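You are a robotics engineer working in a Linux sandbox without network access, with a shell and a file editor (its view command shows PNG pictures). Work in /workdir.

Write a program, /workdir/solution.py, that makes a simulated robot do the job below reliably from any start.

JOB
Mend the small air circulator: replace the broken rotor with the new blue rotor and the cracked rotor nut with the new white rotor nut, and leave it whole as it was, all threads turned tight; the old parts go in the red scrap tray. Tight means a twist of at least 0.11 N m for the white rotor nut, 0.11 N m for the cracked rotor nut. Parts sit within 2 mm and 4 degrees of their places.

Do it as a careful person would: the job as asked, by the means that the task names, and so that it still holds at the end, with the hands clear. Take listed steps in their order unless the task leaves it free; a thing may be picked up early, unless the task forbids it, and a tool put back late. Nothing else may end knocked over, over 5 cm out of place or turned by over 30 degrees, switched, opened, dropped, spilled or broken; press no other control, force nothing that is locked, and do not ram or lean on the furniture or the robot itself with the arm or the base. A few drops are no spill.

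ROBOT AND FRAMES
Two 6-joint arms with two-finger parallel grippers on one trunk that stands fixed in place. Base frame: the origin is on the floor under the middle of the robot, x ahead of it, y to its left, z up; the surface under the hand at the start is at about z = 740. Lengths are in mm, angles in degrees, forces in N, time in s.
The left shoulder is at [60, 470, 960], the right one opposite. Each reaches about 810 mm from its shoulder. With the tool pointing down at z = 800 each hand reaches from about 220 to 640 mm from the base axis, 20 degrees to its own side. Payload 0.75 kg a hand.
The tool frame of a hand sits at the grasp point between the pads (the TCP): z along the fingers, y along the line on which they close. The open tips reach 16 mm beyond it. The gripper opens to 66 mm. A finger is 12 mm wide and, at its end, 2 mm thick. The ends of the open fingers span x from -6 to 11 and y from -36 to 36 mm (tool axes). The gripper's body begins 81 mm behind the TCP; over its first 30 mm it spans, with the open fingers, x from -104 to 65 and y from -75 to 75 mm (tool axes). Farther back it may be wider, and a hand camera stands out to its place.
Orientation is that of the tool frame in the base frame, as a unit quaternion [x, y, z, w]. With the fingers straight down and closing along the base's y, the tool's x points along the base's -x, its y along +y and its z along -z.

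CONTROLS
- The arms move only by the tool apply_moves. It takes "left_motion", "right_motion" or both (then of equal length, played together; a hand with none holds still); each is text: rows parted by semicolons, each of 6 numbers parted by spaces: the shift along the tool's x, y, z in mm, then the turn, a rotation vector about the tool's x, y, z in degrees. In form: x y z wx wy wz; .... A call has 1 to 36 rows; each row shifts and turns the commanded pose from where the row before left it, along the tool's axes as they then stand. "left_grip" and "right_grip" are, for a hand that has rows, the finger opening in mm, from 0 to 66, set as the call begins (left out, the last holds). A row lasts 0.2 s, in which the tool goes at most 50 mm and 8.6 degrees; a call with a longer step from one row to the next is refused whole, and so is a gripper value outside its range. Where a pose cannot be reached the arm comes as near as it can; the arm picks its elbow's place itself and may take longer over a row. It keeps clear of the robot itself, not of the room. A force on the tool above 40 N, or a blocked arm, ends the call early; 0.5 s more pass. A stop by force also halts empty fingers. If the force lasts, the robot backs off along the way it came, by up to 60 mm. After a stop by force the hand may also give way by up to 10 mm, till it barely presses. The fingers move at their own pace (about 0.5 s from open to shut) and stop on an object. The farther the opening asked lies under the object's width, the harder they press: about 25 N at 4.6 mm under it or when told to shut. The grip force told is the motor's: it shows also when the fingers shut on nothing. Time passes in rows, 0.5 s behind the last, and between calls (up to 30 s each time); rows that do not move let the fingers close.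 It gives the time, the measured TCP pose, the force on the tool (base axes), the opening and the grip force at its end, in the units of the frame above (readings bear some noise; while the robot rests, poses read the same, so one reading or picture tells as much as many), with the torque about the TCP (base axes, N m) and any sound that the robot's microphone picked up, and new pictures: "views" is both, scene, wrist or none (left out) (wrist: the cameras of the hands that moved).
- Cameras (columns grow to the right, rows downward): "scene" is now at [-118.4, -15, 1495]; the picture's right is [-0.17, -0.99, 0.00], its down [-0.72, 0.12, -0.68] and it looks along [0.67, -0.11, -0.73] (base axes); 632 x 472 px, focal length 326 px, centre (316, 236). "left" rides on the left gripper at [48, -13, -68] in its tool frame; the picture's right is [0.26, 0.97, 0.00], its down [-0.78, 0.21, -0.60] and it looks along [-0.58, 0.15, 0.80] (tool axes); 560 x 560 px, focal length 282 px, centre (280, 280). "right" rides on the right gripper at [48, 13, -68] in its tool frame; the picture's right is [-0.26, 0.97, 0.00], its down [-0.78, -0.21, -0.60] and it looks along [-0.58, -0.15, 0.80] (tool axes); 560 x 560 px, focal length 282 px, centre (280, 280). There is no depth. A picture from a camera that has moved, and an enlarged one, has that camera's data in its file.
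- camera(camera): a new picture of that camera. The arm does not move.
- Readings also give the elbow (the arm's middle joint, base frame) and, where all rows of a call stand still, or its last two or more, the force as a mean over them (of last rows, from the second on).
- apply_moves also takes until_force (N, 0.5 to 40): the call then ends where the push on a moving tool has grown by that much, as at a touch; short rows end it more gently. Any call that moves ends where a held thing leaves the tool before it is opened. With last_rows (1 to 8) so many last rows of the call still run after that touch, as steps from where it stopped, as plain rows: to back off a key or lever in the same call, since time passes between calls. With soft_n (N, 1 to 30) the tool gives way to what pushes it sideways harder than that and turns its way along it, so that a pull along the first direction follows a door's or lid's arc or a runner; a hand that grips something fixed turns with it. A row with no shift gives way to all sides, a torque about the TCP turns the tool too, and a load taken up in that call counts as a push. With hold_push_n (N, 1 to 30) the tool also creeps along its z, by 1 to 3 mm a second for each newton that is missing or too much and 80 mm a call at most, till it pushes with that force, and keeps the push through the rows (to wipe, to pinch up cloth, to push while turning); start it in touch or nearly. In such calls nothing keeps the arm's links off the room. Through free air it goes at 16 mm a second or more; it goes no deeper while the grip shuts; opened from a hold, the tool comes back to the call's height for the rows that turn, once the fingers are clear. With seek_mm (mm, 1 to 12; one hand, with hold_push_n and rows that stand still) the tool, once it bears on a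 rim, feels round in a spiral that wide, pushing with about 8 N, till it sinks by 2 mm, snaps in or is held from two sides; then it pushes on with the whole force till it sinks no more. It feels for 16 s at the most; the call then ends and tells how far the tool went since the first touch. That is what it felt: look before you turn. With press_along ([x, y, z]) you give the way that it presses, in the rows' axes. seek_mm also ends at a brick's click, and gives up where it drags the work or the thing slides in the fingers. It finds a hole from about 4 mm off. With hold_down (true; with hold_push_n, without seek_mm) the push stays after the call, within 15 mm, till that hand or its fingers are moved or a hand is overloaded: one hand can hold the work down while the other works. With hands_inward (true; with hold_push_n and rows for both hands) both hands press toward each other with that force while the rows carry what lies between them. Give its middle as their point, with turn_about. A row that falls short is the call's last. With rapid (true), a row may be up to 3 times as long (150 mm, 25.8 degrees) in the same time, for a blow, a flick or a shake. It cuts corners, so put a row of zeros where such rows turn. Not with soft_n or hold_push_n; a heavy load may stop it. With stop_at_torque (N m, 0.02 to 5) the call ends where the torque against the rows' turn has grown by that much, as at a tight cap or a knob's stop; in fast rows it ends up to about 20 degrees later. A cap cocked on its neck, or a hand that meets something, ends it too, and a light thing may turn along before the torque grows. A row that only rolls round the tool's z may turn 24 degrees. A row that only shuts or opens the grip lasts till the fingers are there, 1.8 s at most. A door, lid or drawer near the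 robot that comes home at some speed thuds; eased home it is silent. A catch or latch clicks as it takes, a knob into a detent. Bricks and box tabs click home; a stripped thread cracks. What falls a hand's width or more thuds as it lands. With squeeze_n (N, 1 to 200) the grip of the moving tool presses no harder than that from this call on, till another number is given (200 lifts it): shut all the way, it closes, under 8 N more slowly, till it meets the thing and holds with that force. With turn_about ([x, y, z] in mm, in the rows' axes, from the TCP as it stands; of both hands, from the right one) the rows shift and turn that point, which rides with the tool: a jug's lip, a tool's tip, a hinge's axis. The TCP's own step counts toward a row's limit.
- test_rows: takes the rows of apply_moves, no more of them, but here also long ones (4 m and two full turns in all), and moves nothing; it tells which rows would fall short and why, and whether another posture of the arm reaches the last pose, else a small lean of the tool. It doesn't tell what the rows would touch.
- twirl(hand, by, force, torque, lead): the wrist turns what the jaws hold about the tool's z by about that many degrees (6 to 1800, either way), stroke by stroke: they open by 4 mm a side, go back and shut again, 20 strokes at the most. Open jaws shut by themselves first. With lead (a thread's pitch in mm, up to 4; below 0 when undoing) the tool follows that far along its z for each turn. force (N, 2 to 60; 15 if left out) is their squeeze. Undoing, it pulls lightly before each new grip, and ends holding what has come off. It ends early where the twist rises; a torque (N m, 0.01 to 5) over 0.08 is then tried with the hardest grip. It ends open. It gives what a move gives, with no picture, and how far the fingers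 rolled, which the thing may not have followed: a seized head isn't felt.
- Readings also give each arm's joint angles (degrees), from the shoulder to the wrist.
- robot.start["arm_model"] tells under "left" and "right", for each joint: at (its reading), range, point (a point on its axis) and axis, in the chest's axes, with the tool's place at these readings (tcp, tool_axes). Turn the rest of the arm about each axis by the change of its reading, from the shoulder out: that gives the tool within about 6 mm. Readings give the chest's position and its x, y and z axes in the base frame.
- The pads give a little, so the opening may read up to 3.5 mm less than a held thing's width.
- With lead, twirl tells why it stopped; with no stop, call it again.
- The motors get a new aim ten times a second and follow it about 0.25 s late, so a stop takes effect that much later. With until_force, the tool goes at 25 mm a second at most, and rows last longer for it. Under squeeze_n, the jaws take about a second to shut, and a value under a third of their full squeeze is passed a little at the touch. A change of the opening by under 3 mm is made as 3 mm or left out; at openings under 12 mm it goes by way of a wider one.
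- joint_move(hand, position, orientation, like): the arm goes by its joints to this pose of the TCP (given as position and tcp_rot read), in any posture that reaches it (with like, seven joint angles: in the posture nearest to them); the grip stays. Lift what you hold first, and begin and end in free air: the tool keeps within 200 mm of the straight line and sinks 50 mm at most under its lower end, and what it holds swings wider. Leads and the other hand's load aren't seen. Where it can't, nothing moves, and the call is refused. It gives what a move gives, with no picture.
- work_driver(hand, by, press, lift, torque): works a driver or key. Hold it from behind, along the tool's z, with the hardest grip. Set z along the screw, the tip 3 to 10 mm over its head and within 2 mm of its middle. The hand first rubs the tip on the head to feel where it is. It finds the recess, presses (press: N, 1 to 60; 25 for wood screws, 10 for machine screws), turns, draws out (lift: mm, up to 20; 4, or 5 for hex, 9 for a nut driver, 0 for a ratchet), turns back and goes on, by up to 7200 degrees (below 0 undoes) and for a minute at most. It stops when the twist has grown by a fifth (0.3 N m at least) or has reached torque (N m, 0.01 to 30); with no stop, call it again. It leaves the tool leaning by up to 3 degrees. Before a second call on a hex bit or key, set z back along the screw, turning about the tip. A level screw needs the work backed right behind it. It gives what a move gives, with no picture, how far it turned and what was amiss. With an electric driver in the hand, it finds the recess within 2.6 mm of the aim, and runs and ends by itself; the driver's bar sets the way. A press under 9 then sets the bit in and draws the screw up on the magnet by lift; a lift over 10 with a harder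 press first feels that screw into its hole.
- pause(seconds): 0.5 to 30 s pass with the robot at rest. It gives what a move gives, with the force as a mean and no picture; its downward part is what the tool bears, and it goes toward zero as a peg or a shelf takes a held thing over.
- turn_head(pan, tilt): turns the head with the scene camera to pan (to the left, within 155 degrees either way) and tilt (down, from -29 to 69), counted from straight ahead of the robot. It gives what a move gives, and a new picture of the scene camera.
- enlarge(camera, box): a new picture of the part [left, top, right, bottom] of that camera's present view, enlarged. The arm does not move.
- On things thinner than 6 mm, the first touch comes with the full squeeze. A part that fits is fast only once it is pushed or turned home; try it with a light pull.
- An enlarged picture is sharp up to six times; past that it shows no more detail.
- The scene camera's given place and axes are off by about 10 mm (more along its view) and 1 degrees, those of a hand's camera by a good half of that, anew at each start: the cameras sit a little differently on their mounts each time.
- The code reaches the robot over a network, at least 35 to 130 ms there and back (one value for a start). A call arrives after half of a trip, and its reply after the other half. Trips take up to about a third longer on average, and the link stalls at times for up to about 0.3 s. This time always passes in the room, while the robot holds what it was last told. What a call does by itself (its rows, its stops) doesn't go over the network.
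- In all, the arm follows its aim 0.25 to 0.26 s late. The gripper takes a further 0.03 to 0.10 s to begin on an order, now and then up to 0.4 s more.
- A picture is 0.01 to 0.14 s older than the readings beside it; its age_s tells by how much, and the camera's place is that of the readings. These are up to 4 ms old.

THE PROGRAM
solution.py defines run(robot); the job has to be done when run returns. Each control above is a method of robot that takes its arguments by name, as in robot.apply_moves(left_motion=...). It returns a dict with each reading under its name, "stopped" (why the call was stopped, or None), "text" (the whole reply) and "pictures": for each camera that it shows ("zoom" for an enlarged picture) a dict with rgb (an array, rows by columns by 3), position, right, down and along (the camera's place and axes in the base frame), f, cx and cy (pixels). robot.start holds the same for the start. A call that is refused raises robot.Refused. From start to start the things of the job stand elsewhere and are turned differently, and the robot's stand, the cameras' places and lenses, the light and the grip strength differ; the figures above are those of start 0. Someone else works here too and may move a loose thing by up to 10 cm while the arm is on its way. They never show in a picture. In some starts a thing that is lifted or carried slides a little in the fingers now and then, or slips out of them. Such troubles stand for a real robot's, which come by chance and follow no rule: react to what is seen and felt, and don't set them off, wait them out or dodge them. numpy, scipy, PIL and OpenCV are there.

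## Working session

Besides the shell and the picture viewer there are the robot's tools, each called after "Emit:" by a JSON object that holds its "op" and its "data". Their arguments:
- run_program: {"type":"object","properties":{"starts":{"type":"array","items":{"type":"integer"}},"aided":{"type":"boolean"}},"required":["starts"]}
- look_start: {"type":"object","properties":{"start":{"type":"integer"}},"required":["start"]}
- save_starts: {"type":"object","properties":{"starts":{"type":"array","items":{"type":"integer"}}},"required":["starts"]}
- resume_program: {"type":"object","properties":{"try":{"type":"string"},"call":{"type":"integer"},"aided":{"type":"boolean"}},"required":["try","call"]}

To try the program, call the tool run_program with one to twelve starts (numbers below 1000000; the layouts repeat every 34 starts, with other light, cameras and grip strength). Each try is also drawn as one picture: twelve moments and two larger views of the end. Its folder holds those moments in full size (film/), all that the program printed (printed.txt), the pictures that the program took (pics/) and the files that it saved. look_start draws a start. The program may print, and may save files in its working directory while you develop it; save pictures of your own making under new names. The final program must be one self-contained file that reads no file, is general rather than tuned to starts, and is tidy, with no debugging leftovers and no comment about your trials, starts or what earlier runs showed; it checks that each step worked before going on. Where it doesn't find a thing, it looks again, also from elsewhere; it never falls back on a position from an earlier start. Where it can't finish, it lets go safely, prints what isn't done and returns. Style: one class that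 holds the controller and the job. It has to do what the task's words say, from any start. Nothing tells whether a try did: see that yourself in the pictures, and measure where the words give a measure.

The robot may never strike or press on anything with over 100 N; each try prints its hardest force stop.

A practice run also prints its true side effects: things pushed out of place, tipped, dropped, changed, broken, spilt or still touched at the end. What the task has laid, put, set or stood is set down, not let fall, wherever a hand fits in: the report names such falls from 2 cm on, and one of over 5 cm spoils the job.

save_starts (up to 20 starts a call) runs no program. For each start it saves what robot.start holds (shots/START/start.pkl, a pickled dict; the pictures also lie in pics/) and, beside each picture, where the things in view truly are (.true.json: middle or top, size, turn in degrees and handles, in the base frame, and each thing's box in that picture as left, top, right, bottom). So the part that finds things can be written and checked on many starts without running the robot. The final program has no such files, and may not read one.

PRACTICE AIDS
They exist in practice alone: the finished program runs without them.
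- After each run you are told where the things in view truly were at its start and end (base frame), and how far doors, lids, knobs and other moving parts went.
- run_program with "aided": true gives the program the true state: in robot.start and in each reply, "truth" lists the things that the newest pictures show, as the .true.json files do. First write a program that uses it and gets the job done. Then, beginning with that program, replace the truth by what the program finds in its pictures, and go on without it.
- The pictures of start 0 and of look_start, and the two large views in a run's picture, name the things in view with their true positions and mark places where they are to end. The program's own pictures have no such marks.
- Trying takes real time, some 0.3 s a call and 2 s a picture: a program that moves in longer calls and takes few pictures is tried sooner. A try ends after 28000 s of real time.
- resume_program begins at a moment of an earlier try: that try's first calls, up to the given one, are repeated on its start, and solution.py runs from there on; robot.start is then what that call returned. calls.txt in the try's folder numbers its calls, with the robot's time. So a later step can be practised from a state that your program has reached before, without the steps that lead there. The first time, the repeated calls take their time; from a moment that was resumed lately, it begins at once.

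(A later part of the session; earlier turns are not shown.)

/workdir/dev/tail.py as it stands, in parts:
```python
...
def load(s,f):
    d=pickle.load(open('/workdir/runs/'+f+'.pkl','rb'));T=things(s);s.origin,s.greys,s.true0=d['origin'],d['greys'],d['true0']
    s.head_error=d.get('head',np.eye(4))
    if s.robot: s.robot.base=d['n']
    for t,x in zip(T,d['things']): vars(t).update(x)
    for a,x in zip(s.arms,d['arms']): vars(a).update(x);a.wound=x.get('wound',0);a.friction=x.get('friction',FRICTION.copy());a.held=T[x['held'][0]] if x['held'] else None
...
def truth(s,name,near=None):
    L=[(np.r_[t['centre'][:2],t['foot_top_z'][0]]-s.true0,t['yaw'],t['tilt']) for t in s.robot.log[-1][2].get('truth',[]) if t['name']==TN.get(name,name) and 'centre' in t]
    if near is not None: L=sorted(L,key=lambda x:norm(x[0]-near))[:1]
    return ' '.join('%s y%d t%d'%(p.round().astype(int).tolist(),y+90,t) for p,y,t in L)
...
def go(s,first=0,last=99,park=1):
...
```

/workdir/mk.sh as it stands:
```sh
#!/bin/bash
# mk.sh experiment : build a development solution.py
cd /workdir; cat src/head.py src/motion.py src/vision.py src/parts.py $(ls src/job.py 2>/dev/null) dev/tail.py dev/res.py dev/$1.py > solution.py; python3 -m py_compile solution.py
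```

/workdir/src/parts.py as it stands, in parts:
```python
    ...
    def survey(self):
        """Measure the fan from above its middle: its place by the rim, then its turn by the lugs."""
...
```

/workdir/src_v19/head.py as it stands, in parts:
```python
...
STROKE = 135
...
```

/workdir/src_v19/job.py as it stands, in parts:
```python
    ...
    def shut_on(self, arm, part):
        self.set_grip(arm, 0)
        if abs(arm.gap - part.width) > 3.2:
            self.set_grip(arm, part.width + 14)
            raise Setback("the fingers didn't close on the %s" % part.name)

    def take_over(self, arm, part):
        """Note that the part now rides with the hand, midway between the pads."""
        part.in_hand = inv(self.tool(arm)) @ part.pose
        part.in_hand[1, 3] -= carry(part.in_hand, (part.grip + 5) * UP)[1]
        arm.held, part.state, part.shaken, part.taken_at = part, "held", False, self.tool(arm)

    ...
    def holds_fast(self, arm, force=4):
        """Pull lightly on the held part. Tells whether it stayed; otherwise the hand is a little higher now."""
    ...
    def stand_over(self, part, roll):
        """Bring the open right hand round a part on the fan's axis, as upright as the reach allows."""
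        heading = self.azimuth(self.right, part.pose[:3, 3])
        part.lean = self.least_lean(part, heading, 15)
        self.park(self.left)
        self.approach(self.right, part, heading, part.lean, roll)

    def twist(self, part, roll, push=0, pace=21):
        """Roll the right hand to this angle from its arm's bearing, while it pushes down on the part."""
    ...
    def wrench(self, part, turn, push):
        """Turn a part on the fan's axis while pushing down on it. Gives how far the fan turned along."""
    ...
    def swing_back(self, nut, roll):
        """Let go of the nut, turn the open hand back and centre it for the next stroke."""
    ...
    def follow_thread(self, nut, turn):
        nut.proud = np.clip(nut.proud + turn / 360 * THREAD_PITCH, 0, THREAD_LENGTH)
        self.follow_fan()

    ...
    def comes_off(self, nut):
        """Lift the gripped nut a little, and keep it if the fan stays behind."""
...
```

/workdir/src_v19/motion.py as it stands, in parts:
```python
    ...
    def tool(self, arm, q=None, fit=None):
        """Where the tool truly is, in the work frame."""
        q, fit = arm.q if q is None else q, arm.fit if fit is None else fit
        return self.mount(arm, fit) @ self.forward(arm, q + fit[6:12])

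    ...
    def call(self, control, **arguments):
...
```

View /workdir/pics/m.png

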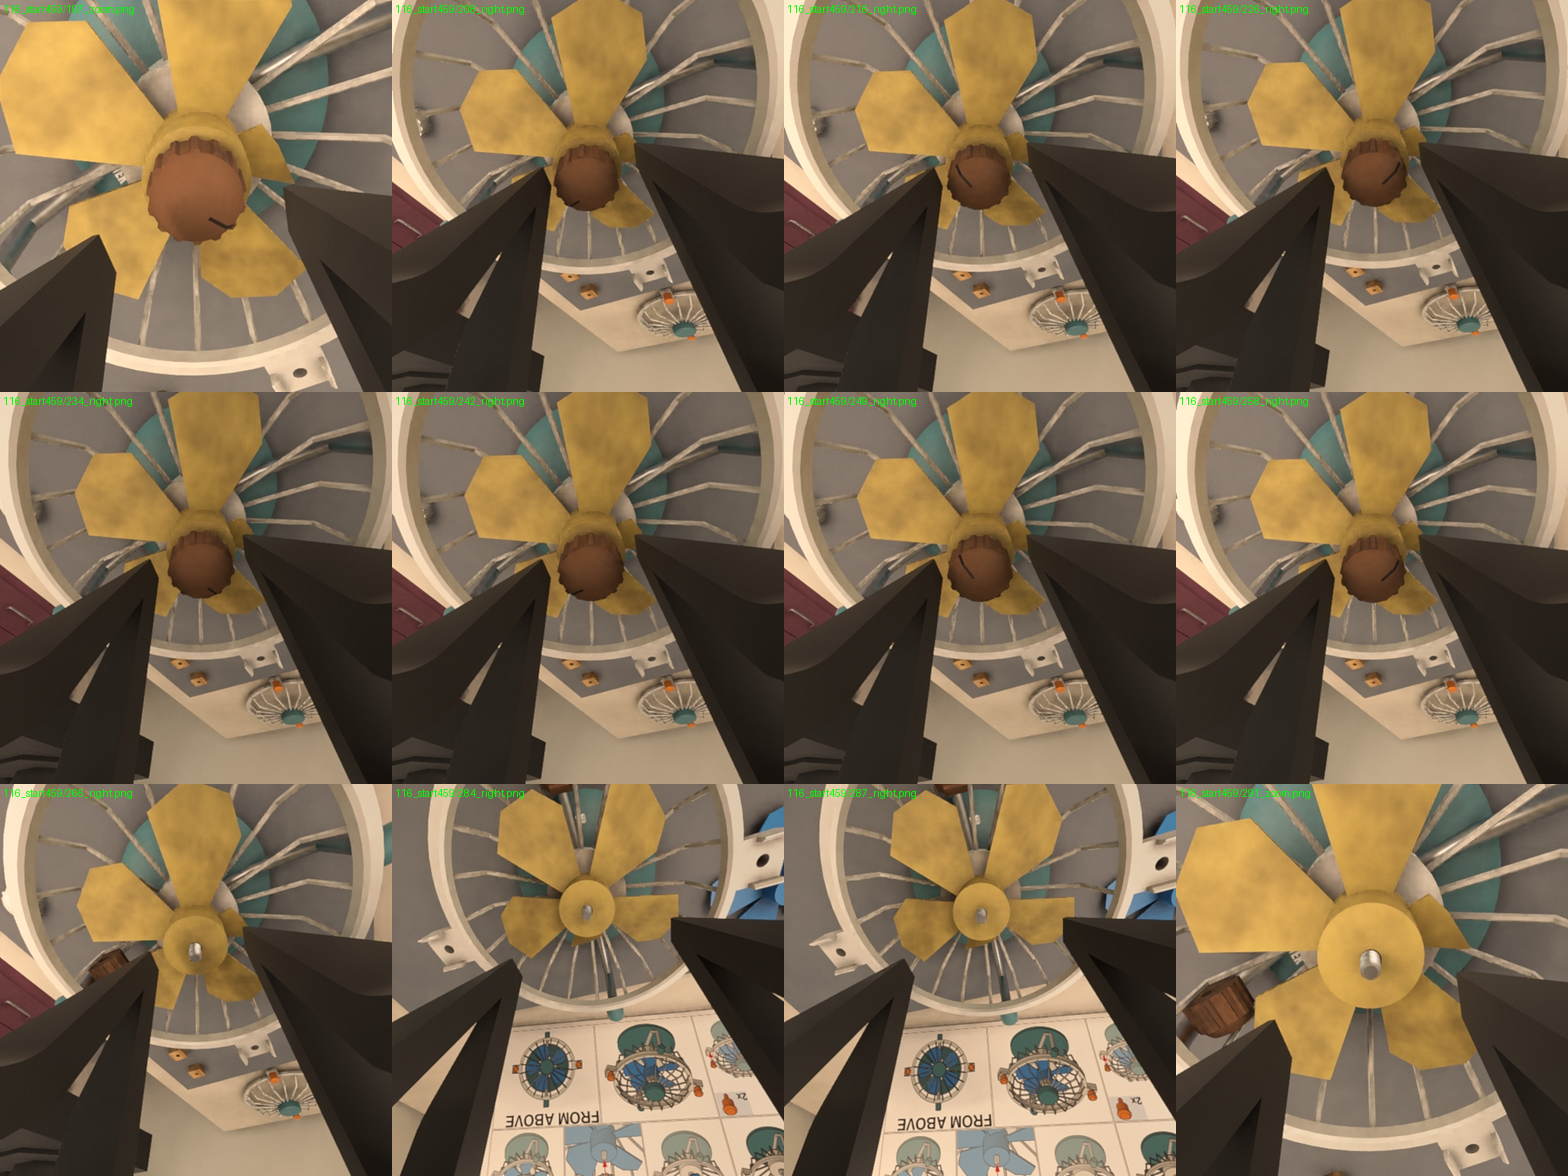

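```bash
cd /workdir && for r in runs/107_* runs/111_* runs/113_*; do echo -n "$(basename $r | cut -c10-) "; awk '/^## 2/{f=1} /^## 3/{f=0} f' $r/out.txt | grep " tw \|SOUND\|STOP" | awk '/ tw /{printf "%s ", $(NF-2)} !/ tw /{printf "<%s> ", $0}' | cut -c1-200; echo; done; awk '/^## 2/{f=1} /^## 3/{f=0} f' runs/111_start425/out.txt | cut -c1-150 | head -50
```

```text
400 -0.1 -0.05 -0.02 -0.07 -0.09 -0.08 -0.06 -0.05 -0.06 -0.04 -0.03 

401 -0.04 -0.08 -0.04 -0.04 -0.05 -0.04 -0.07 -0.04 -0.04 -0.04 -0.05 

402 -0.09 -0.1 -0.07 -0.04 -0.07 -0.09 -0.12 -0.06 -0.08 -0.07 -0.09 

403 -0.09 -0.06 -0.1 -0.06 -0.1 -0.05 -0.11 -0.12 -0.04 -0.06 -0.08 

404 -0.15 -0.13 -0.08 -0.07 -0.08 -0.11 -0.12 -0.05 -0.07 -0.06 -0.06 

405 -0.11 -0.03 -0.09 -0.08 -0.09 -0.07 -0.09 -0.11 -0.08 -0.09 -0.05 

406 -0.07 -0.08 -0.08 -0.1 -0.02 -0.02 -0.05 -0.09 -0.08 -0.04 -0.09 

407 -0.07 -0.07 -0.08 -0.08 -0.07 -0.12 -0.08 -0.04 -0.04 -0.03 -0.06 

408 -0.12 -0.07 -0.08 -0.09 -0.07 -0.03 -0.07 -0.04 -0.05 -0.03 -0.05 

409 -0.14 -0.07 -0.1 -0.13 -0.09 -0.06 -0.11 -0.12 -0.07 -0.08 -0.08 

410 -0.15 -0.05 -0.06 -0.08 0.01 -0.05 -0.05 -0.05 -0.01 -0.09 -0.04 

411 -0.09 -0.08 -0.06 -0.09 -0.08 -0.1 -0.13 -0.05 -0.08 -0.09 -0.06 

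424 -0.08 -0.09 -0.09 -0.06 -0.09 -0.09 -0.08 -0.09 -0.06 -0.06 -0.06 

425 -0.13 -0.05 -0.06 -0.07 -0.06 -0.04 -0.06 -0.11 -0.08 -0.06 -0.05 

426 -0.09 -0.12 -0.05 -0.08 -0.07 -0.09 -0.08 -0.09 -0.06 -0.07 -0.04 

427 -0.12 -0.11 -0.06 -0.08 -0.07 -0.12 -0.07 -0.07 -0.06 -0.09 -0.07 

428 -0.13 -0.1 -0.1 -0.1 -0.09 -0.07 -0.11 -0.09 -0.1 -0.07 -0.06 

429 -0.1 -0.07 -0.07 -0.08 -0.13 -0.08 -0.07 -0.1 -0.08 -0.06 -0.06 

430 -0.13 -0.12 -0.04 -0.1 -0.11 -0.1 -0.07 -0.09 -0.06 -0.04 -0.04 

431 -0.06 -0.08 -0.08 -0.06 -0.05 -0.04 -0.04 -0.07 -0.05 -0.05 -0.03 

432 -0.14 -0.09 -0.07 -0.05 -0.07 -0.05 -0.1 -0.07 -0.11 -0.04 -0.07 

433 -0.09 -0.08 -0.11 -0.08 -0.09 -0.1 -0.12 -0.07 -0.04 -0.07 -0.04 

434 -0.13 -0.06 -0.08 -0.07 -0.07 -0.05 -0.06 -0.03 -0.04 -0.04 -0.04 

435 -0.06 -0.04 -0.05 -0.04 -0.06 -0.05 -0.03 -0.03 -0.03 -0.01 -0.04 

434 -0.1 -0.05 -0.04 -0.08 -0.04 -0.09 -0.08 -0.05 -0.07 -0.07 

437 -0.08 -0.08 -0.09 -0.08 -0.09 -0.09 -0.04 -0.05 -0.07 -0.08 

438 -0.14 -0.08 -0.08 -0.06 -0.12 -0.1 -0.11 -0.11 -0.12 -0.06 

441 -0.11 -0.07 -0.07 -0.07 -0.08 -0.05 -0.07 -0.09 -0.06 -0.03 

449 -0.07 -0.09 -0.06 -0.06 -0.08 -0.07 -0.09 -0.05 -0.04 -0.05 

## 2 putting the cracked rotor nut in the tray
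   145 loc fan's rim h100 s0.91 o0 [0.1 0.  0.1] y0.0 t0.1 T [0, 0, 0] y0 t0
   145 loc fan h139 s0.95 o0 [ 0.1 -0.   0.1] y0.2 t0.0 T [0, 0, 0] y0 t0
   145 approach right cracked rotor nut hd 32 lean 0 roll -14
   148 loc fan's rim h89 s0.94 o0 [-0.2 -0.1  0.1] y0.2 t0.1 T [0, 0, 0] y0 t0
   149 loc cracked rotor nut h58 s0.87 o2 [ -1.1  -0.  101.3] y0.2 t0.0 T [0, 0, 100] y0 t0
   tw 155 28 p0.0 [ 0.1 -1.   9.2] Mz -0.13 j6 -0.55 
   161 loc fan's rim h102 s0.93 o0 [ 0.1 -0.1  0. ] y14.2 t0.1 T [0, 0, 0] y0 t0
   161 loc fan h130 s0.95 o0 [ 0.1 -0.2  0. ] y0.3 t0.1 T [0, 0, 0] y0 t0
   161 approach right cracked rotor nut hd 32 lean 0 roll -135
   164 loc fan's rim h89 s0.93 o0 [-0.4 -0.1 -0.1] y0.3 t0.1 T [0, 0, 0] y0 t0
   165 loc cracked rotor nut h46 s0.69 o2 [  0.3   0.7 101.1] y0.3 t0.0 T [0, 0, 100] y24 t0
   tw 173 270 p0.0 [-0.1 -0.4 11.6] Mz -0.05 j6 -0.75 
   177 loc fan's rim h69 s0.93 o0 [-0.   0.2 -0.1] y0.3 t0.1 T [0, 0, 0] y0 t0
   tw 183 270 p0.8 [ 1.3 -0.4  8.7] Mz -0.06 j6 -0.45 
   187 loc fan's rim h70 s0.95 o0 [-0.1  0.3 -0.1] y0.3 t0.1 T [0, 0, 0] y0 t0
   tw 191 270 p1.5 [ 1.  -0.2  9.1] Mz -0.07 j6 -0.45 
   195 loc fan's rim h64 s0.93 o0 [-0.4  0.2 -0.1] y0.3 t0.1 T [0, 0, 0] y0 t0
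   tw 201 270 p2.2 [ 0.5 -0.4  9.1] Mz -0.06 j6 -0.35 
   205 loc fan's rim h65 s0.94 o0 [-0.4  0.3 -0.1] y0.3 t0.2 T [0, 0, 0] y0 t0
   tw 209 270 p3.0 [ 1.3 -0.7  8.6] Mz -0.04 j6 -0.05 
   213 loc fan's rim h65 s0.94 o0 [-0.4  0.4 -0. ] y0.3 t0.2 T [0, 0, 0] y0 t0
   tw 218 270 p3.8 [ 0.7 -0.6  8.9] Mz -0.06 j6 -0.15 
   222 loc fan's rim h68 s0.93 o0 [-0.2  0.3  0. ] y0.3 t0.1 T [0, 0, 0] y0 t0
   tw 227 269 p4.5 [ 0.4 -0.8  9.4] Mz -0.11 j6 -0.25 
   231 loc fan's rim h72 s0.91 o1 [-0.5  0.  -0. ] y0.3 t0.2 T [0, 0, 0] y0 t0
   tw 235 270 p5.2 [ 0.3 -0.7  9.5] Mz -0.08 j6 -0.25 
   239 loc fan's rim h72 s0.91 o0 [-0.4  0.3 -0.1] y0.3 t0.1 T [0, 0, 0] y0 t0
   tw 245 270 p6.0 [-0.  -0.4 10.7] Mz -0.06 j6 -0.25 
   249 loc fan's rim h78 s0.92 o1 [-0.3 -0.2  0.1] y0.3 t0.2 T [0, 0, 0] y0 t0
   tw 255 269 p6.1 [-1.   0.7 11.5] Mz -0.05 j6 -0.05 
   257 loc fan's rim h65 s0.83 o0 [ 0.  -0.1 -0.1] y0.3 t0.1 T [0, 0, 0] y0 t0
   262 hold cracked rotor nut h34 s0.81 o0 d [ 0.1  1.1 -0. ] [ 0.9 -0.2 -0.8] [-160.4  179.    31.1] y57.4 t1.3 T [-160, 179, 30] y79 t1
   268 approach left cracked rotor nut hd -58 lean 0 roll 0
   272 loc cracked rotor nut h57 s0.85 o2 [-160.3  178.9    3.2] y57.2 t0.2 T [-160, 179, 0] y79 t0
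   283 lower [-161.2  179.6   12.9] to 10.7/1: 13.0/2.3 11.4/1.5 11.7/1.0 11.6/1.3 10.0/1.4 [-161.4  180.5]
   shut 284 pt [-161.4  180.7    9.6] lag [-0.4  0.9  0.1  0.1 -0.2 -0. ] F [-4.6  5.4  2.5] Mz -0.05 gap 23.2
   289 loc scrap tray h72 s0.90 o3 [-22.5 351.1   1.9] y-0.2 t1.2 T [-20, 354, 0] y0 t0
   292 hold cracked rotor nut h34 s0.87 o1 d [-0.1  2.5 -0. ] [-2.7  0.1  3.3] [-96.5 350.7  29.6] y75.1 t3.0 T [-97, 352, 30] y95 t1
   299 loc scrap tray h80 s1.00 o5 [-21.9 350.5   2.8] y-0.3 t1.8 T [-20, 354, 0] y0 t0
   tint cracked rotor nut 0.55 [-97.9 350.5  15.4] T [-98, 352, 4] y94 t0
== dump s03 call 299 t 484.5
```

```bash
cd /workdir && cat > dev/t_thread.py <<'E'
import pickle,glob,numpy as np
for f in sorted(glob.glob('runs/107_*/log.pkl')+glob.glob('runs/111_*/log.pkl')):
    L=pickle.load(open(f,'rb'));o=[]
    for i,(n,k,r,_) in enumerate(L):
        if n=='camera' and k['camera']=='right' and 36<r['right_finger_gap']<41:
            T={t['name']:t for t in r.get('truth',[]) if 'centre' in t}
            if 'cracked rotor nut' in T and 'small fan body' in T and T['cracked rotor nut']['centre'][2]>850:
                t=T['cracked rotor nut'];o.append('%d/%d/t%d'%(t['centre'][2]-858,(t['yaw']-T['small fan body']['yaw'])%360,t['tilt']))
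    print(f[14:17],*o)
E
python3 dev/t_thread.py
```

```text
Traceback (most recent call last):
  File "/workdir/dev/t_thread.py", line 5, in <module>
    if n=='camera' and k['camera']=='right' and 36<r['right_finger_gap']<41:
                                                   ~^^^^^^^^^^^^^^^^^^^^
KeyError: 'right_finger_gap'
```

```bash
cd /workdir && cat > dev/t_thread.py <<'E'
import pickle,glob,sys,numpy as np
for f in sorted(sum([glob.glob('runs/%s_*/log.pkl'%a) for a in sys.argv[1:]],[])):
    L=pickle.load(open(f,'rb'));o=[];gap=66
    for i,(n,k,r,_) in enumerate(L):
        gap=r.get('right_finger_gap',gap)
        if n=='camera' and k['camera']=='right' and 36<gap<41:
            T={t['name']:t for t in r.get('truth',[]) if 'centre' in t}
            if 'cracked rotor nut' in T and 'small fan body' in T and T['cracked rotor nut']['centre'][2]>850:
                t=T['cracked rotor nut'];o.append('%d/%d/t%d'%(t['centre'][2]-858,(t['yaw']-T['small fan body']['yaw'])%360,t['tilt']))
    print(f[5:17],*o)
E
python3 dev/t_thread.py 107 111 113 115; cat src/motion.py
```

```text
107_start400 0/0/t0 0/28/t0 1/299/t0 2/208/t0 3/117/t0 3/26/t0 4/296/t0 5/207/t0 6/118/t0 6/25/t0 6/295/t0
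107_start401 0/0/t0 0/29/t0 1/294/t0 2/201/t0 3/109/t0 3/18/t0 4/288/t0 5/198/t0 6/108/t0 6/8/t0 6/281/t0
107_start402 0/0/t0 0/0/t0 0/31/t0 1/301/t0 2/209/t0 3/117/t0 3/25/t0 4/295/t0 5/205/t0 6/114/t0 6/24/t0 6/296/t0
107_start403 0/0/t0 0/31/t0 1/302/t0 2/210/t0 3/118/t0 3/28/t0 4/297/t0 5/206/t0 6/115/t0 6/25/t0 6/292/t0
107_start404 0/0/t0 0/24/t0 1/288/t0 2/194/t0 3/104/t0 3/13/t0 4/282/t0 5/191/t0 6/102/t0 6/13/t0 6/283/t0
107_start405 0/0/t0 0/27/t0 1/295/t0 2/202/t0 3/108/t0 3/16/t0 4/286/t0 5/195/t0 6/104/t0 6/13/t0 6/280/t0
107_start406 0/0/t0 0/31/t0 1/296/t0 2/203/t0 3/112/t0 3/20/t0 4/289/t0 5/199/t0 6/108/t0 6/19/t0 6/289/t0
107_start407 0/0/t0 0/32/t0 1/301/t0 2/210/t0 3/118/t0 3/28/t0 4/299/t0 5/208/t0 6/100/t0 6/22/t0 6/295/t0
107_start408 0/0/t0 0/23/t0 1/292/t0 2/201/t0 3/109/t0 3/16/t0 4/283/t0 5/192/t0 6/99/t0 6/8/t0 6/278/t0
107_start409 0/1/t0 0/28/t0 1/297/t0 2/207/t0 3/115/t0 3/25/t0 4/294/t0 5/203/t0 6/113/t0 6/22/t0 6/293/t0
107_start410 0/0/t0 0/0/t0 0/24/t0 1/285/t0 2/193/t0 3/101/t0 3/10/t0 4/280/t0 5/190/t0 6/99/t0 6/9/t0 6/281/t0
107_start411 0/0/t0 0/32/t0 1/305/t0 2/213/t0 3/116/t0 3/22/t0 4/291/t0 5/199/t0 6/109/t0 6/19/t0 6/288/t0
111_start424 0/0/t0 0/0/t0 0/29/t0 1/298/t0 2/204/t0 3/111/t0 3/19/t0 4/288/t0 5/197/t0 6/107/t0 6/16/t0 6/285/t0
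111_start425 0/0/t0 0/24/t0 1/293/t0 2/198/t0 3/105/t0 3/13/t0 4/281/t0 5/190/t0 6/100/t0 6/9/t0 6/279/t0
111_start426 0/0/t0 0/29/t0 1/298/t0 2/205/t0 3/114/t0 3/21/t0 4/290/t0 5/199/t0 6/109/t0 6/19/t0 6/288/t0
111_start427 0/0/t0 0/29/t0 1/297/t0 2/206/t0 3/115/t0 3/25/t0 4/295/t0 5/204/t0 6/113/t0 6/23/t0 6/291/t0
111_start428 0/0/t0 0/0/t0 0/30/t0 1/299/t0 2/206/t0 3/114/t0 3/24/t0 4/293/t0 5/202/t0 6/113/t0 6/22/t0 6/294/t0
111_start429 0/0/t0 0/0/t0 0/30/t0 1/296/t0 2/203/t0 3/111/t0 3/20/t0 4/289/t0 5/198/t0 6/108/t0 6/17/t0 6/287/t0
111_start430 0/0/t0 0/22/t0 1/286/t0 2/192/t0 3/101/t0 3/9/t0 4/278/t0 5/187/t0 6/96/t0 6/5/t0 6/275/t0
111_start431 0/0/t0 0/0/t0 0/29/t0 1/298/t0 2/205/t0 3/113/t0 3/22/t0 4/291/t0 5/200/t0 6/110/t0 6/20/t0 6/290/t0
111_start432 0/0/t0 0/23/t0 1/288/t0 2/196/t0 3/105/t0 3/13/t0 4/282/t0 5/191/t0 6/101/t0 6/11/t0 6/278/t0
111_start433 0/0/t0 0/0/t0 0/27/t0 1/295/t0 2/205/t0 3/114/t0 3/24/t0 4/293/t0 5/203/t0 6/113/t0 6/23/t0 6/293/t0
111_start434 0/0/t0 0/28/t0 1/297/t0 2/207/t0 3/118/t0 3/28/t0 4/297/t0 5/206/t0 6/115/t0 6/27/t0 6/295/t0
111_start435 0/0/t0 0/29/t0 1/299/t0 2/206/t0 3/113/t0 3/22/t0 4/291/t0 5/199/t0 6/108/t0 6/18/t0 6/289/t0
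113_start434 0/0/t0 0/29/t0 1/296/t0 1/296/t0 2/207/t0 2/207/t0 3/116/t0 3/116/t0 3/26/t0 3/26/t0 4/296/t0 4/296/t0 5/206/t0 5/206/t0 6/116/t0 6/116/t0 6/27/t0 6/27/t0
113_start437 0/0/t0 0/32/t0 1/301/t0 1/301/t0 2/210/t0 2/210/t0 3/119/t0 3/119/t0 3/27/t0 3/27/t0 4/297/t0 4/297/t0 5/207/t0 5/207/t0 6/117/t0 6/117/t0 6/26/t0 6/26/t0
113_start438 0/0/t0 0/23/t0 1/238/t0 1/238/t0 2/146/t0 2/146/t0 2/56/t0 2/56/t0 3/327/t0 3/327/t0 4/237/t0 4/237/t0 5/146/t0 5/146/t0 5/56/t0 5/56/t0 6/327/t0 6/327/t0
113_start441 0/0/t0 0/0/t0 0/31/t0 1/301/t0 1/301/t0 2/209/t0 2/209/t0 3/120/t0 3/120/t0 3/29/t0 3/29/t0 4/298/t0 4/298/t0 5/209/t0 5/209/t0 6/118/t0 6/118/t0 6/28/t0 6/28/t0
113_start449 0/0/t0 0/31/t0 1/299/t0 1/299/t0 2/208/t0 2/208/t0 3/119/t0 3/119/t0 3/28/t0 3/28/t0 4/299/t0 4/299/t0 5/207/t0 5/207/t0 6/117/t0 6/117/t0 6/26/t0 6/26/t0
115_start442 0/0/t0 0/24/t0 1/290/t0 2/195/t0 3/102/t0 3/9/t0 4/279/t0 5/187/t0 6/96/t0 6/6/t0
    # ------------------------------------------------------------------ kinematics

    def make_arm(self, name, side):
        model = self.now["arm_model"][name]
        axes, points = np.array(model["axis"])[JOINTS], np.array(model["point"])[JOINTS]
        shoulder = np.r_[points[0, :2], points[1, 2]]
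        tool_axes = Rotation.from_matrix(np.transpose(model["tool_axes"])).as_matrix()
        lens = Rotation.from_euler("ZYX", [90 - side * 14.87, 0, -36.62], degrees=True).as_matrix()
        arm = SimpleNamespace(
            name=name, at=np.array(model["at"])[JOINTS], limits=np.array(model["range"])[JOINTS],
            axes=axes / norm(axes, axis=1)[:, None], points=points - shoulder,
            shoulder=shoulder + np.round(self.now["chest position"]),
            tool=frame(model["tcp"] - shoulder, tool_axes), lens=frame([47.7, -side * 13.5, -68.4], lens),
            fit=np.zeros(18), doubt=np.diag(FIT_SPREAD ** 2), views=[], sag=SAG.copy(), friction=FRICTION.copy(),
            wound=0, held=None, in_step=False)
        self.read_arm(arm)
        arm.command = self.aim_for(arm, arm.q)
        return arm

    @staticmethod
    def forward(arm, q, jacobian=False):
        """The tool's pose from the shoulder; on request also its change for each degree of a joint."""
        pose, axes, points = np.eye(4), [], []
        for axis, point, turn in zip(arm.axes, arm.points, q - arm.at):
            axes.append(pose[:3, :3] @ axis)
            points.append(carry(pose, point))
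            rotation = spin(axis * turn)
            pose = pose @ frame(point - rotation @ point, rotation)
        pose = pose @ arm.tool
        if jacobian:
            return pose, np.vstack([np.radians(np.cross(axes, pose[:3, 3] - points)).T, np.transpose(axes)])
        return pose

    def inverse(self, arm, goal, q):
        for _ in range(40):
            pose, jacobian = self.forward(arm, q, True)
            error = np.r_[goal[:3, 3] - pose[:3, 3], step_of(goal @ inv(pose))[3:]]
            change = np.linalg.solve(jacobian, error)
            largest = np.abs(change).max()
            q = q + change * min(1, 15 / (largest + 1e-9))
            q[2] = max(q[2], 12)
            if largest < 0.01:
                return q
        return None

    def read_arm(self, arm):
        """Take the joints from the last reply; the tool's position refines their rounded readings."""
        angles = np.array(self.now[arm.name + "_joint angles"])[JOINTS]
        pose, jacobian = self.forward(arm, angles, True)
        miss = self.now[arm.name + "_position"] - arm.shoulder - pose[:3, 3]
        arm.q = angles + jacobian[:3].T @ np.linalg.solve(jacobian[:3] @ jacobian[:3].T + 3 * np.eye(3), miss)
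        arm.gap = self.now[arm.name + "_finger_gap"]

    def mount(self, arm, fit=None):
        return frame(arm.shoulder - self.origin) @ nudge((arm.fit if fit is None else fit)[12:])

    def tool(self, arm, q=None, fit=None):
        """Where the tool truly is, in the work frame."""
        q, fit = arm.q if q is None else q, arm.fit if fit is None else fit
        return self.mount(arm, fit) @ self.forward(arm, q + fit[6:12])

    @staticmethod
    def lens(arm, fit):
        return shifted(arm.lens, fit[:3]) @ frame(rotation=spin(fit[3:6]))

    def other(self, arm):
        return self.left if arm is self.right else self.right

    def azimuth(self, arm, place):
        return bearing(place - self.mount(arm)[:3, 3])

    def joints_for(self, arm, pose, spare=0):
        """The joint angles that put the tool at this pose, or None where the arm can't reach so far beyond it."""
        goal = inv(self.mount(arm)) @ pose
        wrist, body = carry(goal, [0, 0, -200]), carry(pose, mirrored(BODY_CORNERS))
        if not 190 + spare < norm(wrist) < 596 - spare or body[:, 1].min() < WALL + spare:
            return None
        q = np.array([bearing(wrist) * arm.axes[0, 2], 15, 80, 0, 70, 0])
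        q[5] = bearing(self.forward(arm, q)[:3, :3].T @ goal[:3, 0]) * np.sign(arm.axes[5] @ arm.tool[:3, 2])
        q = self.inverse(arm, goal, q)
        if q is None:
            return None
        q = q - arm.fit[6:12]
        wrist_bent = q[4] > 4 + spare and abs(q[3]) < 75 - spare
        return q if wrist_bent and (q > arm.limits[:, 0] + 4).all() and (q < arm.limits[:, 1] - 4).all() else None

    # ------------------------------------------------------------------ moving

    def call(self, control, **arguments):
        try:
            reply = getattr(self.robot, control)(**arguments)
        except self.robot.Refused as refusal:
            raise Setback("the robot refused a call (%s)" % refusal)
        if "left_position" in reply:
            self.now = reply
            for arm in self.arms:
                self.read_arm(arm)
        for sound in (reply.get("heard") or "").split(", "):
            if sound in ("pop", "snap"):
                self.hear_catch(sound == "snap")
        return reply

    def hear_catch(self, latched):
        """A pin's catch was heard: that of the pin at the right hand, else it is unknown which."""
        near = [pin for pin in self.pins if norm((self.seat_of(pin) - self.tool(self.right)[:3, 3])[:2]) < 30]
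        for pin in near or [pin for pin in self.pins if pin.latched != latched]:
            pin.latched = latched if near else None

    def aim_for(self, arm, q):
        """The command under which the soft joints would rest at these angles, friction aside."""
        return q + arm.sag + SAG_PER_REACH * (norm(self.forward(arm, q)[:2, 3]) - 450)

    def at_ease(self, arm):
        """The command that neither presses nor moves a joint; the present one where that is near enough."""
        present, neutral = arm.command - arm.wound, self.aim_for(arm, arm.q)
        return np.where(np.abs(present - neutral) < [0.08, 0.15, 0.25, 0.4, 0.15, 0.4], present, neutral)

    def play(self, arm, commands, grip=None, **options):
        """Command these joint angles, one a row. Tells whether all rows ran."""
        if grip is not None:
            options[arm.name + "_grip"] = float(grip)
        for first in range(0, len(commands), 36):
            batch = commands[first:first + 36]
            poses = [self.forward(arm, q) for q in [arm.command, *batch]]
            rows = [" ".join("%.3f" % v for v in step_of(inv(a) @ b)) for a, b in zip(poses, poses[1:])]
            stopped = self.call("apply_moves", **{arm.name + "_motion": ";".join(rows)}, **options)["stopped"]
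            arm.command, self.stop = batch[-1], stopped or ""
            if stopped:
                arm.command, arm.wound, arm.in_step = self.aim_for(arm, arm.q), 0, False
                self.regain_command(arm)
            if arm.held and (arm.gap < arm.held.width - 4 or "left the tool" in self.stop):
                self.lose(arm)
            if stopped:
                return False
        return True

    def regain_command(self, arm):
        """Rows only add up, and a stop loses their count; so command an absolute pose again."""
        if not arm.in_step or not arm.held:
            pose = shifted(self.forward(arm, arm.command), arm.shoulder)
            with suppress(Setback):
                self.call("joint_move", hand=arm.name, position=pose[:3, 3].tolist(),
                          orientation=Rotation.from_matrix(pose[:3, :3]).as_quat().tolist(),
                          like=list(self.now[arm.name + "_joint angles"]))
                arm.in_step = True

    def move(self, arm, pose, pace=22, free=True, **options):
        """Go straight to the pose, leading each joint by its sag and friction. Pace is in mm a row."""
        goal = self.joints_for(arm, pose)
        if goal is None:
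            raise Setback("the %s arm can't reach a place it needs" % arm.name)
        start, end = self.forward(arm, arm.q)[:3, 3], self.forward(arm, goal)[:3, 3]
        length, turn = norm(end - start), np.abs(goal - arm.q).max()
        count = int(max(2, np.sqrt(length * 12 / pace), length / pace, turn / 4) + 0.99)
        path = [arm.q]
        for share in (1 - np.cos(np.pi * np.arange(1, count + 1) / count)) / 2:
            blend = arm.q + share * (goal - arm.q)
            q = self.inverse(arm, frame(start + share * (end - start), self.forward(arm, blend)[:3, :3]), blend)
            path.append(blend if q is None else q)
        return self.follow(arm, path, free, **options)

    def follow(self, arm, path, free=False, wound=0, **options):
        """Run through these joint angles. In free air, learn the arm's sag from where it ends."""
        lead = np.clip(arm.command - arm.wound - self.aim_for(arm, arm.q), -arm.friction, arm.friction)
        commands, arm.wound = [], wound
        for before, q in zip(path, path[1:]):
            lead = np.clip(lead + 8 * (q - before), -arm.friction, arm.friction)
            commands.append(self.aim_for(arm, q) + lead + wound)
        if not self.play(arm, self.spaced(arm, commands, 3 if options.get("rapid") else 1), **options):
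            return False
        if free and arm.in_step:
            sure = np.abs(lead) >= arm.friction
            self.learn_sag(arm, 0.6 * sure * np.clip(path[-1] - arm.q, -0.8, 0.8) * (SAG != 0))
        return True

    @staticmethod
    def learn_sag(arm, change):
        """Keep the learnt sag within bounds: a joint that was blocked would teach nonsense."""
        arm.sag = np.clip(arm.sag + change, SAG - 0.55, SAG + 0.55)

    def spaced(self, arm, commands, haste=1):
        """Put in further rows wherever a step would be too long for one, and two in which the arm comes to rest."""
        rows, ahead = [arm.command], list(commands)
        while ahead:
            step = step_of(inv(self.forward(arm, rows[-1])) @ self.forward(arm, ahead[0]))
            length = max(norm(step[:3]) / 42, norm(step[3:]) / 7.5, np.abs(ahead[0] - rows[-1]).max() / 7.5)
            if length < haste:
                rows.append(ahead.pop(0))
            else:
                ahead[:1] = np.linspace(rows[-1], ahead[0], int(length / haste) + 2)[1:]
        return rows[1:] + [rows[-1]] * 2

    def safe_height(self):
        """The height at which an empty hand passes over the fan and whatever may lie on it."""
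        if "fallen" in (self.guard.state, self.old_rotor.state, self.new_rotor.state):
            return 220
        return 177 if self.guard.state == "fitted" else 157

    def travel(self, arm, pose, **options):
        """Rise to a safe height, cross over, and come down to the pose."""
        here = self.tool(arm)
        height, part = self.safe_height(), arm.held
        if part:
            height += part.grip + part.radius * norm((here @ part.in_hand)[:2, 2])
        if norm((pose - here)[:2, 3]) < 25 and abs(wrapped(turn_of(pose) - turn_of(here))) < 20:
            height = min(height, max(here[2, 3], pose[2, 3]))
        if here[2, 3] < height - 8:
            self.move(arm, self.raised(arm, here, height), free=False)
        self.regain_command(arm)
        stops = [self.raised(arm, pose, height), pose] if pose[2, 3] < height - 8 else [pose]
        if not all(self.move(arm, stop, **options) for stop in stops):
            raise Setback("the %s arm was stopped on its way" % arm.name)

    def rise(self, arm, distance, **options):
        here = self.tool(arm)
        self.move(arm, self.raised(arm, here, here[2, 3] + distance), free=False, **options)

    def raised(self, arm, pose, height):
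        """The pose brought to this height, leaning outward as far as the reach needs."""
        place = np.r_[pose[:2, 3], height]
        hinge = along(self.azimuth(arm, place) - 90)
        for lean in range(0, 41, 2):
            high = frame(place, spin(hinge * lean) @ pose[:3, :3])
            if self.joints_for(arm, high, 4) is not None:
                break
        return high

    def levers(self, arm, point):
        """How far a point on the tool goes for a degree of each joint."""
        pose, jacobian = self.forward(arm, arm.q + arm.fit[6:12], True)
        swing = np.radians(np.cross(jacobian[3:].T, pose[:3, :3] @ point)).T
        return self.mount(arm)[:3, :3] @ (jacobian[:3] + swing)

    def winding(self, arm, point, push, way=-UP):
        """How far each joint's command must lead for the point to push with this force, as a rule downward."""
        return push * np.degrees(way @ self.levers(arm, point)) / STIFFNESS

    def creep(self, arm, point, goal, push=0, sticky=1):
        """One fine step of a point on the tool, by waist, shoulder and wrist alone.

        The other joints stay stuck in their friction, so they add no error. Gives the change asked of each joint.
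        """
        change = np.zeros(6)
        used = [0, 1, 4]
        change[used] = np.linalg.solve(self.levers(arm, point)[:, used], goal - carry(self.tool(arm), point))
        change = np.clip(change, -4, 4) * (np.abs(change) > [0.025, 0.06, 1, 1, 0.08, 1])
        led = self.aim_for(arm, arm.q + change) + np.sign(change) * arm.friction * sticky
        command = np.where(change, led, self.at_ease(arm))
        if np.any(arm.wound):
            command[3] = (arm.command - arm.wound)[3]
        arm.wound = self.winding(arm, point, push)
        self.play(arm, self.spaced(arm, [command + arm.wound]))
        return change

    def settle(self, arm, point, goal, slack, tries):
        """Bring a point on the tool to the goal in free air, learning what moves each joint. Gives the miss."""
        for attempt in range(tries + 1):
            miss = carry(self.tool(arm), point) - goal
            left = miss * UP * (abs(miss[2]) < 1.7)
            if norm(miss - left) < slack or attempt == tries:
                return miss
            before = arm.q
            asked = self.creep(arm, point, goal + left)
            way, drift = np.sign(asked), (arm.q - before)[2]
            short = way * (before + asked - arm.q)
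            short = np.clip(np.where(short > 0.8 * np.abs(asked), np.maximum(short, 0.1), short), -0.5, 0.5)
            change = 0.35 * short * way
            change[2] = -(drift + 0.3 * FRICTION[2] * np.sign(drift)) * (abs(drift) > 0.08)
            self.learn_sag(arm, change)
            arm.friction = np.clip(arm.friction + 0.35 * short * [1, 0, 0, 0, 1, 0], FRICTION / 2, FRICTION + 0.3)

    def centre(self, arm, point, goal):
        """Bring a point on the tool to rest at the goal. Tells whether it got there."""
        for tries in (4, 2, 2, 2):
            self.settle(arm, point, goal, 0.9, tries)
            blocked = self.now[arm.name + "_wrist_force"][2] > 6
            self.relax(arm)
            miss = carry(self.tool(arm), point) - goal
            if blocked or norm(miss[:2]) < 1.8 and -3.5 < miss[2] < 2.8:
                break
        return norm(miss[:2]) < 3.5 and miss[2] < 4

    def lower(self, arm, point, goal, force):
        """Step a point on the tool down to the goal, unless it bears with this force first. Gives the height reached.

        The shoulder makes the steps, and the wrist keeps to a line; they shake it so that its friction doesn't count.
        """
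        push, idle, place = 0, 1.5, carry(self.tool(arm), point)
        for _ in range(24):
            step = min(place[2] - goal[2], 2)
            if step < 0.6 or push > force + 4:
                break
            self.creep(arm, point, np.r_[goal[:2], place[2] - step], push, [1, 1, 1, 1, 0, 1])
            before, place = place, carry(self.tool(arm), point)
            short, borne = step - (before - place)[2], self.now[arm.name + "_wrist_force"][2]
            if short < 0.3 * step:
                idle = min(idle, borne)
            elif short > 0.6 * step and borne > idle + force:
                break
            push += 0.7 * short * max(1, force / 6 * (short > 0))
        return place[2]

    def glide(self, arm, point, miss, skew):
        """Carry a downward move on by one fine step, steering against a point's miss and the hand's skew.

        The joints go on the way they came, so that their friction stays taken up.
        """
        command = self.inverse(arm, shifted(self.forward(arm, arm.command), -FINE_STEP * UP), arm.command)
        waist, wrist = np.linalg.solve(self.levers(arm, point)[:2, [0, 4]], -miss[:2])
        command[4] += 0.35 * wrist
        change, neutral = np.array([waist, 0, 0, 0, 0, skew]), self.aim_for(arm, arm.q)
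        lead = np.sign(change) * np.maximum(np.sign(change) * (command - neutral), 0.3 * FRICTION) + 0.6 * change
        command = np.where(np.abs(change) > [0.035, 1, 1, 1, 1, 0.12], neutral + lead, command)
        self.play(arm, self.spaced(arm, [command]))

    def rock(self, arm, angle):
        """Roll the hand to and fro while it bears on."""
        shares = np.sin(np.linspace(0, 2 * np.pi, 13))
        self.play(arm, [arm.command + np.eye(6)[5] * angle * share for share in shares[1:]])

    def set_grip(self, arm, opening, **options):
        self.play(arm, [arm.command], grip=opening, **options)

    def relax(self, arm):
        """Stop pressing: command the pose that the arm has."""
        command, arm.wound = self.at_ease(arm), 0
        self.play(arm, self.spaced(arm, [command]))

    def park(self, arm):
        pose = aim(arm.shoulder - self.origin + [260, 0, 30], 0)
        if norm((self.tool(arm) - pose)[:3, 3]) > 40:
            self.travel(arm, pose)
```

```bash
cd /workdir && cat > dev/d8.py <<'E'
def main(s):
    go(s,0,2,0)
    arm,nut=s.right,s.old_nut
    s.survey();s.wrench(nut,28,10);s.stand_over(nut,-STROKE);tot=28
    def test():
        s.take_over(arm,nut);z=s.tool(arm)[2,3];h=s.holds_fast(arm)
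        s.call('camera',camera='right');T=truth(s,nut.name),truth(s,'fan')
        print('TEST %d %.2f hold %s dz %.1f'%(tot,tot/360,h,s.tool(arm)[2,3]-z),*T)
        arm.held,nut.state=None,'fitted'
        if not h:
            r=s.comes_off(nut);print('TEST comes_off',r);return r
    for k in range(10):
        s.shut_on(arm,nut)
        for a in ([STROKE] if k<7 else range(-90,136,45)):
            d=270 if k<7 else 45
            s.twist(nut,a,8);s.follow_thread(nut,d);tot+=d
            if k>=5 and test(): return
        s.swing_back(nut,-STROKE)
E
./mk.sh d8
```

```text
(no output)
```

Emit:
{"op": "run_program", "data": {"starts": [459,441,438,462,434,407], "aided": true}}

```text
start 459: the program ran to its end; ended at 419 s after 273 calls; force stops 0; side effects: sf nut worn is still touched; picture: runs/117_start459/film.png
truly, at the start (base frame, mm): blue rotor middle [570.0, -11.0, 763.0], turned -90.0 degrees; front guard middle [520.0, -185.0, 864.0], turned -90.0 degrees; white rotor nut middle [387.0, -115.0, 758.0], turned 53.0 degrees; guard pin middle [520.0, -93.0, 854.0], turned -90.0 degrees; guard pin middle [520.0, -277.0, 854.0], turned -90.0 degrees; broken rotor middle [513.0, -188.0, 835.0], turned -90.0 degrees; cracked rotor nut middle [520.0, -185.0, 858.0], turned -90.0 degrees; red scrap tray top [500.0, 169.0, 753.0], turned -90.0 degrees; red scrap tray middle [500.0, 169.0, 760.0], turned -90.0 degrees; fan parts board middle [500.0, -120.0, 750.0], turned -90.0 degrees; small fan body middle [520.0, -185.0, 804.0], turned -90.0 degrees
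truly, at the end (base frame, mm): blue rotor middle [570.0, -11.0, 763.0], turned -90.0 degrees; front guard middle [500.0, -605.0, 761.0], turned -90.0 degrees; white rotor nut middle [387.0, -115.0, 758.0], turned 53.0 degrees; guard pin middle [499.0, -513.0, 752.0], turned -93.0 degrees; broken rotor middle [506.0, -192.0, 835.0], turned -90.0 degrees; cracked rotor nut middle [514.0, -188.0, 884.0], turned -81.0 degrees; red scrap tray top [500.0, 169.0, 753.0], turned -90.0 degrees; small fan body middle [513.0, -189.0, 804.0], turned -90.0 degrees; fan parts board middle [500.0, -120.0, 750.0], turned -90.0 degrees; small air circulator leaflet middle [823.0, -194.0, 873.0], turned -98.0 degrees; red scrap tray middle [500.0, 169.0, 760.0], turned -90.0 degrees

start 441: the program ran to its end; ended at 476 s after 311 calls; force stops 0; side effects: sf nut worn is still touched; picture: runs/117_start441/film.png
truly, at the start (base frame, mm): blue rotor middle [520.0, 139.0, 763.0], turned -90.0 degrees; front guard middle [470.0, -35.0, 864.0], turned -90.0 degrees; white rotor nut middle [321.0, -5.0, 758.0], turned 66.0 degrees; guard pin middle [470.0, 57.0, 854.0], turned -90.0 degrees; guard pin middle [470.0, -127.0, 854.0], turned -90.0 degrees; broken rotor middle [463.0, -38.0, 835.0], turned -90.0 degrees; cracked rotor nut middle [470.0, -35.0, 858.0], turned -90.0 degrees; red scrap tray top [450.0, 319.0, 753.0], turned -90.0 degrees; small fan body middle [470.0, -35.0, 804.0], turned -90.0 degrees; fan parts board middle [450.0, 30.0, 750.0], turned -90.0 degrees; red scrap tray middle [450.0, 319.0, 760.0], turned -90.0 degrees
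truly, at the end (base frame, mm): blue rotor middle [520.0, 138.0, 763.0], turned -90.0 degrees; front guard middle [452.0, -453.0, 761.0], turned -91.0 degrees; white rotor nut middle [321.0, -5.0, 758.0], turned 66.0 degrees; guard pin middle [453.0, -361.0, 752.0], turned -96.0 degrees; guard pin middle [452.0, -545.0, 752.0], turned -93.0 degrees; broken rotor middle [459.0, -42.0, 835.0], turned -90.0 degrees; cracked rotor nut middle [466.0, -39.0, 880.0], turned -61.0 degrees; red scrap tray top [450.0, 319.0, 753.0], turned -90.0 degrees; small fan body middle [467.0, -38.0, 804.0], turned -90.0 degrees; fan parts board middle [450.0, 30.0, 750.0], turned -90.0 degrees; small air circulator leaflet middle [747.0, 52.0, 873.0], turned -95.0 degrees; red scrap tray middle [450.0, 319.0, 760.0], turned -90.0 degrees

start 438: the program ran to its end; ended at 457 s after 294 calls; force stops 1, the hardest at 40 N; side effects: sf nut worn is still touched; picture: runs/117_start438/film.png
truly, at the start (base frame, mm): blue rotor middle [568.0, -2.0, 763.0], turned -4.0 degrees; front guard middle [570.0, -185.0, 864.0], turned -90.0 degrees; white rotor nut middle [586.0, -320.0, 758.0], turned 122.0 degrees; guard pin middle [570.0, -93.0, 854.0], turned -90.0 degrees; broken rotor middle [563.0, -188.0, 835.0], turned -90.0 degrees; cracked rotor nut middle [570.0, -185.0, 858.0], turned -90.0 degrees; red scrap tray top [550.0, 169.0, 753.0], turned -90.0 degrees; small fan body middle [570.0, -185.0, 804.0], turned -90.0 degrees; fan parts board middle [550.0, -120.0, 750.0], turned -90.0 degrees; red scrap tray middle [550.0, 169.0, 760.0], turned -90.0 degrees
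truly, at the end (base frame, mm): blue rotor middle [568.0, -2.0, 763.0], turned -4.0 degrees; front guard middle [554.0, -603.0, 761.0], turned -90.0 degrees; white rotor nut middle [586.0, -320.0, 758.0], turned 122.0 degrees; guard pin middle [554.0, -512.0, 752.0], turned -106.0 degrees; broken rotor middle [562.0, -191.0, 835.0], turned -93.0 degrees; cracked rotor nut middle [572.0, -187.0, 891.0], turned -80.0 degrees; red scrap tray top [550.0, 169.0, 753.0], turned -90.0 degrees; small fan body middle [569.0, -188.0, 804.0], turned -93.0 degrees; fan parts board middle [550.0, -120.0, 750.0], turned -90.0 degrees; small air circulator leaflet middle [851.0, -75.0, 873.0], turned -90.0 degrees; red scrap tray middle [550.0, 169.0, 760.0], turned -90.0 degrees

start 462: the program ran to its end; ended at 449 s after 280 calls; force stops 0; side effects: sf nut worn is still touched; picture: runs/117_start462/film.png
truly, at the start (base frame, mm): blue rotor middle [499.0, 98.0, 763.0], turned -90.0 degrees; front guard middle [470.0, -85.0, 864.0], turned -90.0 degrees; white rotor nut middle [335.0, -107.0, 758.0], turned -148.0 degrees; guard pin middle [470.0, -177.0, 854.0], turned -90.0 degrees; broken rotor middle [463.0, -88.0, 835.0], turned -90.0 degrees; cracked rotor nut middle [470.0, -85.0, 858.0], turned -90.0 degrees; red scrap tray top [450.0, 269.0, 753.0], turned -90.0 degrees; small fan body middle [470.0, -85.0, 804.0], turned -90.0 degrees; fan parts board middle [450.0, -20.0, 750.0], turned -90.0 degrees; red scrap tray middle [450.0, 269.0, 760.0], turned -90.0 degrees
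truly, at the end (base frame, mm): blue rotor middle [499.0, 98.0, 763.0], turned -90.0 degrees; front guard middle [451.0, -505.0, 761.0], turned -90.0 degrees; white rotor nut middle [335.0, -107.0, 758.0], turned -148.0 degrees; guard pin middle [452.0, -413.0, 752.0], turned -90.0 degrees; broken rotor middle [455.0, -97.0, 835.0], turned -93.0 degrees; cracked rotor nut middle [459.0, -97.0, 885.0], turned -68.0 degrees; red scrap tray top [450.0, 269.0, 753.0], turned -90.0 degrees; small fan body middle [462.0, -94.0, 804.0], turned -93.0 degrees; fan parts board middle [450.0, -20.0, 750.0], turned -90.0 degrees; small air circulator leaflet middle [765.0, -8.0, 873.0], turned -100.0 degrees; red scrap tray middle [450.0, 269.0, 760.0], turned -90.0 degrees

start 434: the program ran to its end; ended at 471 s after 305 calls; force stops 0; side effects: sf nut worn is still touched; picture: runs/117_start434/film.png
truly, at the start (base frame, mm): blue rotor middle [520.0, 139.0, 763.0], turned -90.0 degrees; front guard middle [470.0, -35.0, 864.0], turned -90.0 degrees; white rotor nut middle [490.0, -213.0, 758.0], turned -116.0 degrees; guard pin middle [470.0, 57.0, 854.0], turned -90.0 degrees; guard pin middle [470.0, -127.0, 854.0], turned -90.0 degrees; broken rotor middle [463.0, -38.0, 835.0], turned -90.0 degrees; cracked rotor nut middle [470.0, -35.0, 858.0], turned -90.0 degrees; red scrap tray top [450.0, 319.0, 753.0], turned -90.0 degrees; fan parts board middle [450.0, 30.0, 750.0], turned -90.0 degrees; small fan body middle [470.0, -35.0, 804.0], turned -90.0 degrees; red scrap tray middle [450.0, 319.0, 760.0], turned -90.0 degrees
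truly, at the end (base frame, mm): blue rotor middle [520.0, 138.0, 763.0], turned -90.0 degrees; front guard middle [451.0, -454.0, 761.0], turned -90.0 degrees; white rotor nut middle [490.0, -213.0, 758.0], turned -116.0 degrees; guard pin middle [451.0, -362.0, 752.0], turned -79.0 degrees; guard pin middle [450.0, -546.0, 753.0], turned -78.0 degrees; broken rotor middle [463.0, -44.0, 835.0], turned -98.0 degrees; cracked rotor nut middle [470.0, -44.0, 891.0], turned -67.0 degrees; red scrap tray top [450.0, 319.0, 753.0], turned -90.0 degrees; small fan body middle [470.0, -42.0, 804.0], turned -97.0 degrees; fan parts board middle [450.0, 30.0, 750.0], turned -90.0 degrees; small air circulator leaflet middle [769.0, -5.0, 873.0], turned -91.0 degrees; red scrap tray middle [450.0, 319.0, 760.0], turned -90.0 degrees

start 407: the program ran to its end; ended at 476 s after 309 calls; force stops 0; side effects: sf nut worn is still touched; picture: runs/117_start407/film.png
truly, at the start (base frame, mm): blue rotor middle [520.0, 139.0, 763.0], turned -90.0 degrees; front guard middle [470.0, -35.0, 864.0], turned -90.0 degrees; white rotor nut middle [321.0, -5.0, 758.0], turned 66.0 degrees; guard pin middle [470.0, -127.0, 854.0], turned -90.0 degrees; broken rotor middle [463.0, -38.0, 835.0], turned -90.0 degrees; cracked rotor nut middle [470.0, -35.0, 858.0], turned -90.0 degrees; red scrap tray top [450.0, 319.0, 753.0], turned -90.0 degrees; small fan body middle [470.0, -35.0, 804.0], turned -90.0 degrees; fan parts board middle [450.0, 30.0, 750.0], turned -90.0 degrees; red scrap tray middle [450.0, 319.0, 760.0], turned -90.0 degrees
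truly, at the end (base frame, mm): blue rotor middle [520.0, 138.0, 763.0], turned -90.0 degrees; front guard middle [450.0, -454.0, 761.0], turned -91.0 degrees; white rotor nut middle [321.0, -5.0, 758.0], turned 66.0 degrees; guard pin middle [451.0, -361.0, 752.0], turned -79.0 degrees; guard pin middle [449.0, -546.0, 753.0], turned -101.0 degrees; broken rotor middle [461.0, -40.0, 835.0], turned -95.0 degrees; cracked rotor nut middle [466.0, -41.0, 893.0], turned -60.0 degrees; red scrap tray top [450.0, 319.0, 753.0], turned -90.0 degrees; small fan body middle [469.0, -37.0, 804.0], turned -94.0 degrees; fan parts board middle [450.0, 30.0, 750.0], turned -90.0 degrees; small air circulator leaflet middle [747.0, 52.0, 873.0], turned -95.0 degrees; red scrap tray middle [450.0, 319.0, 760.0], turned -90.0 degrees
```

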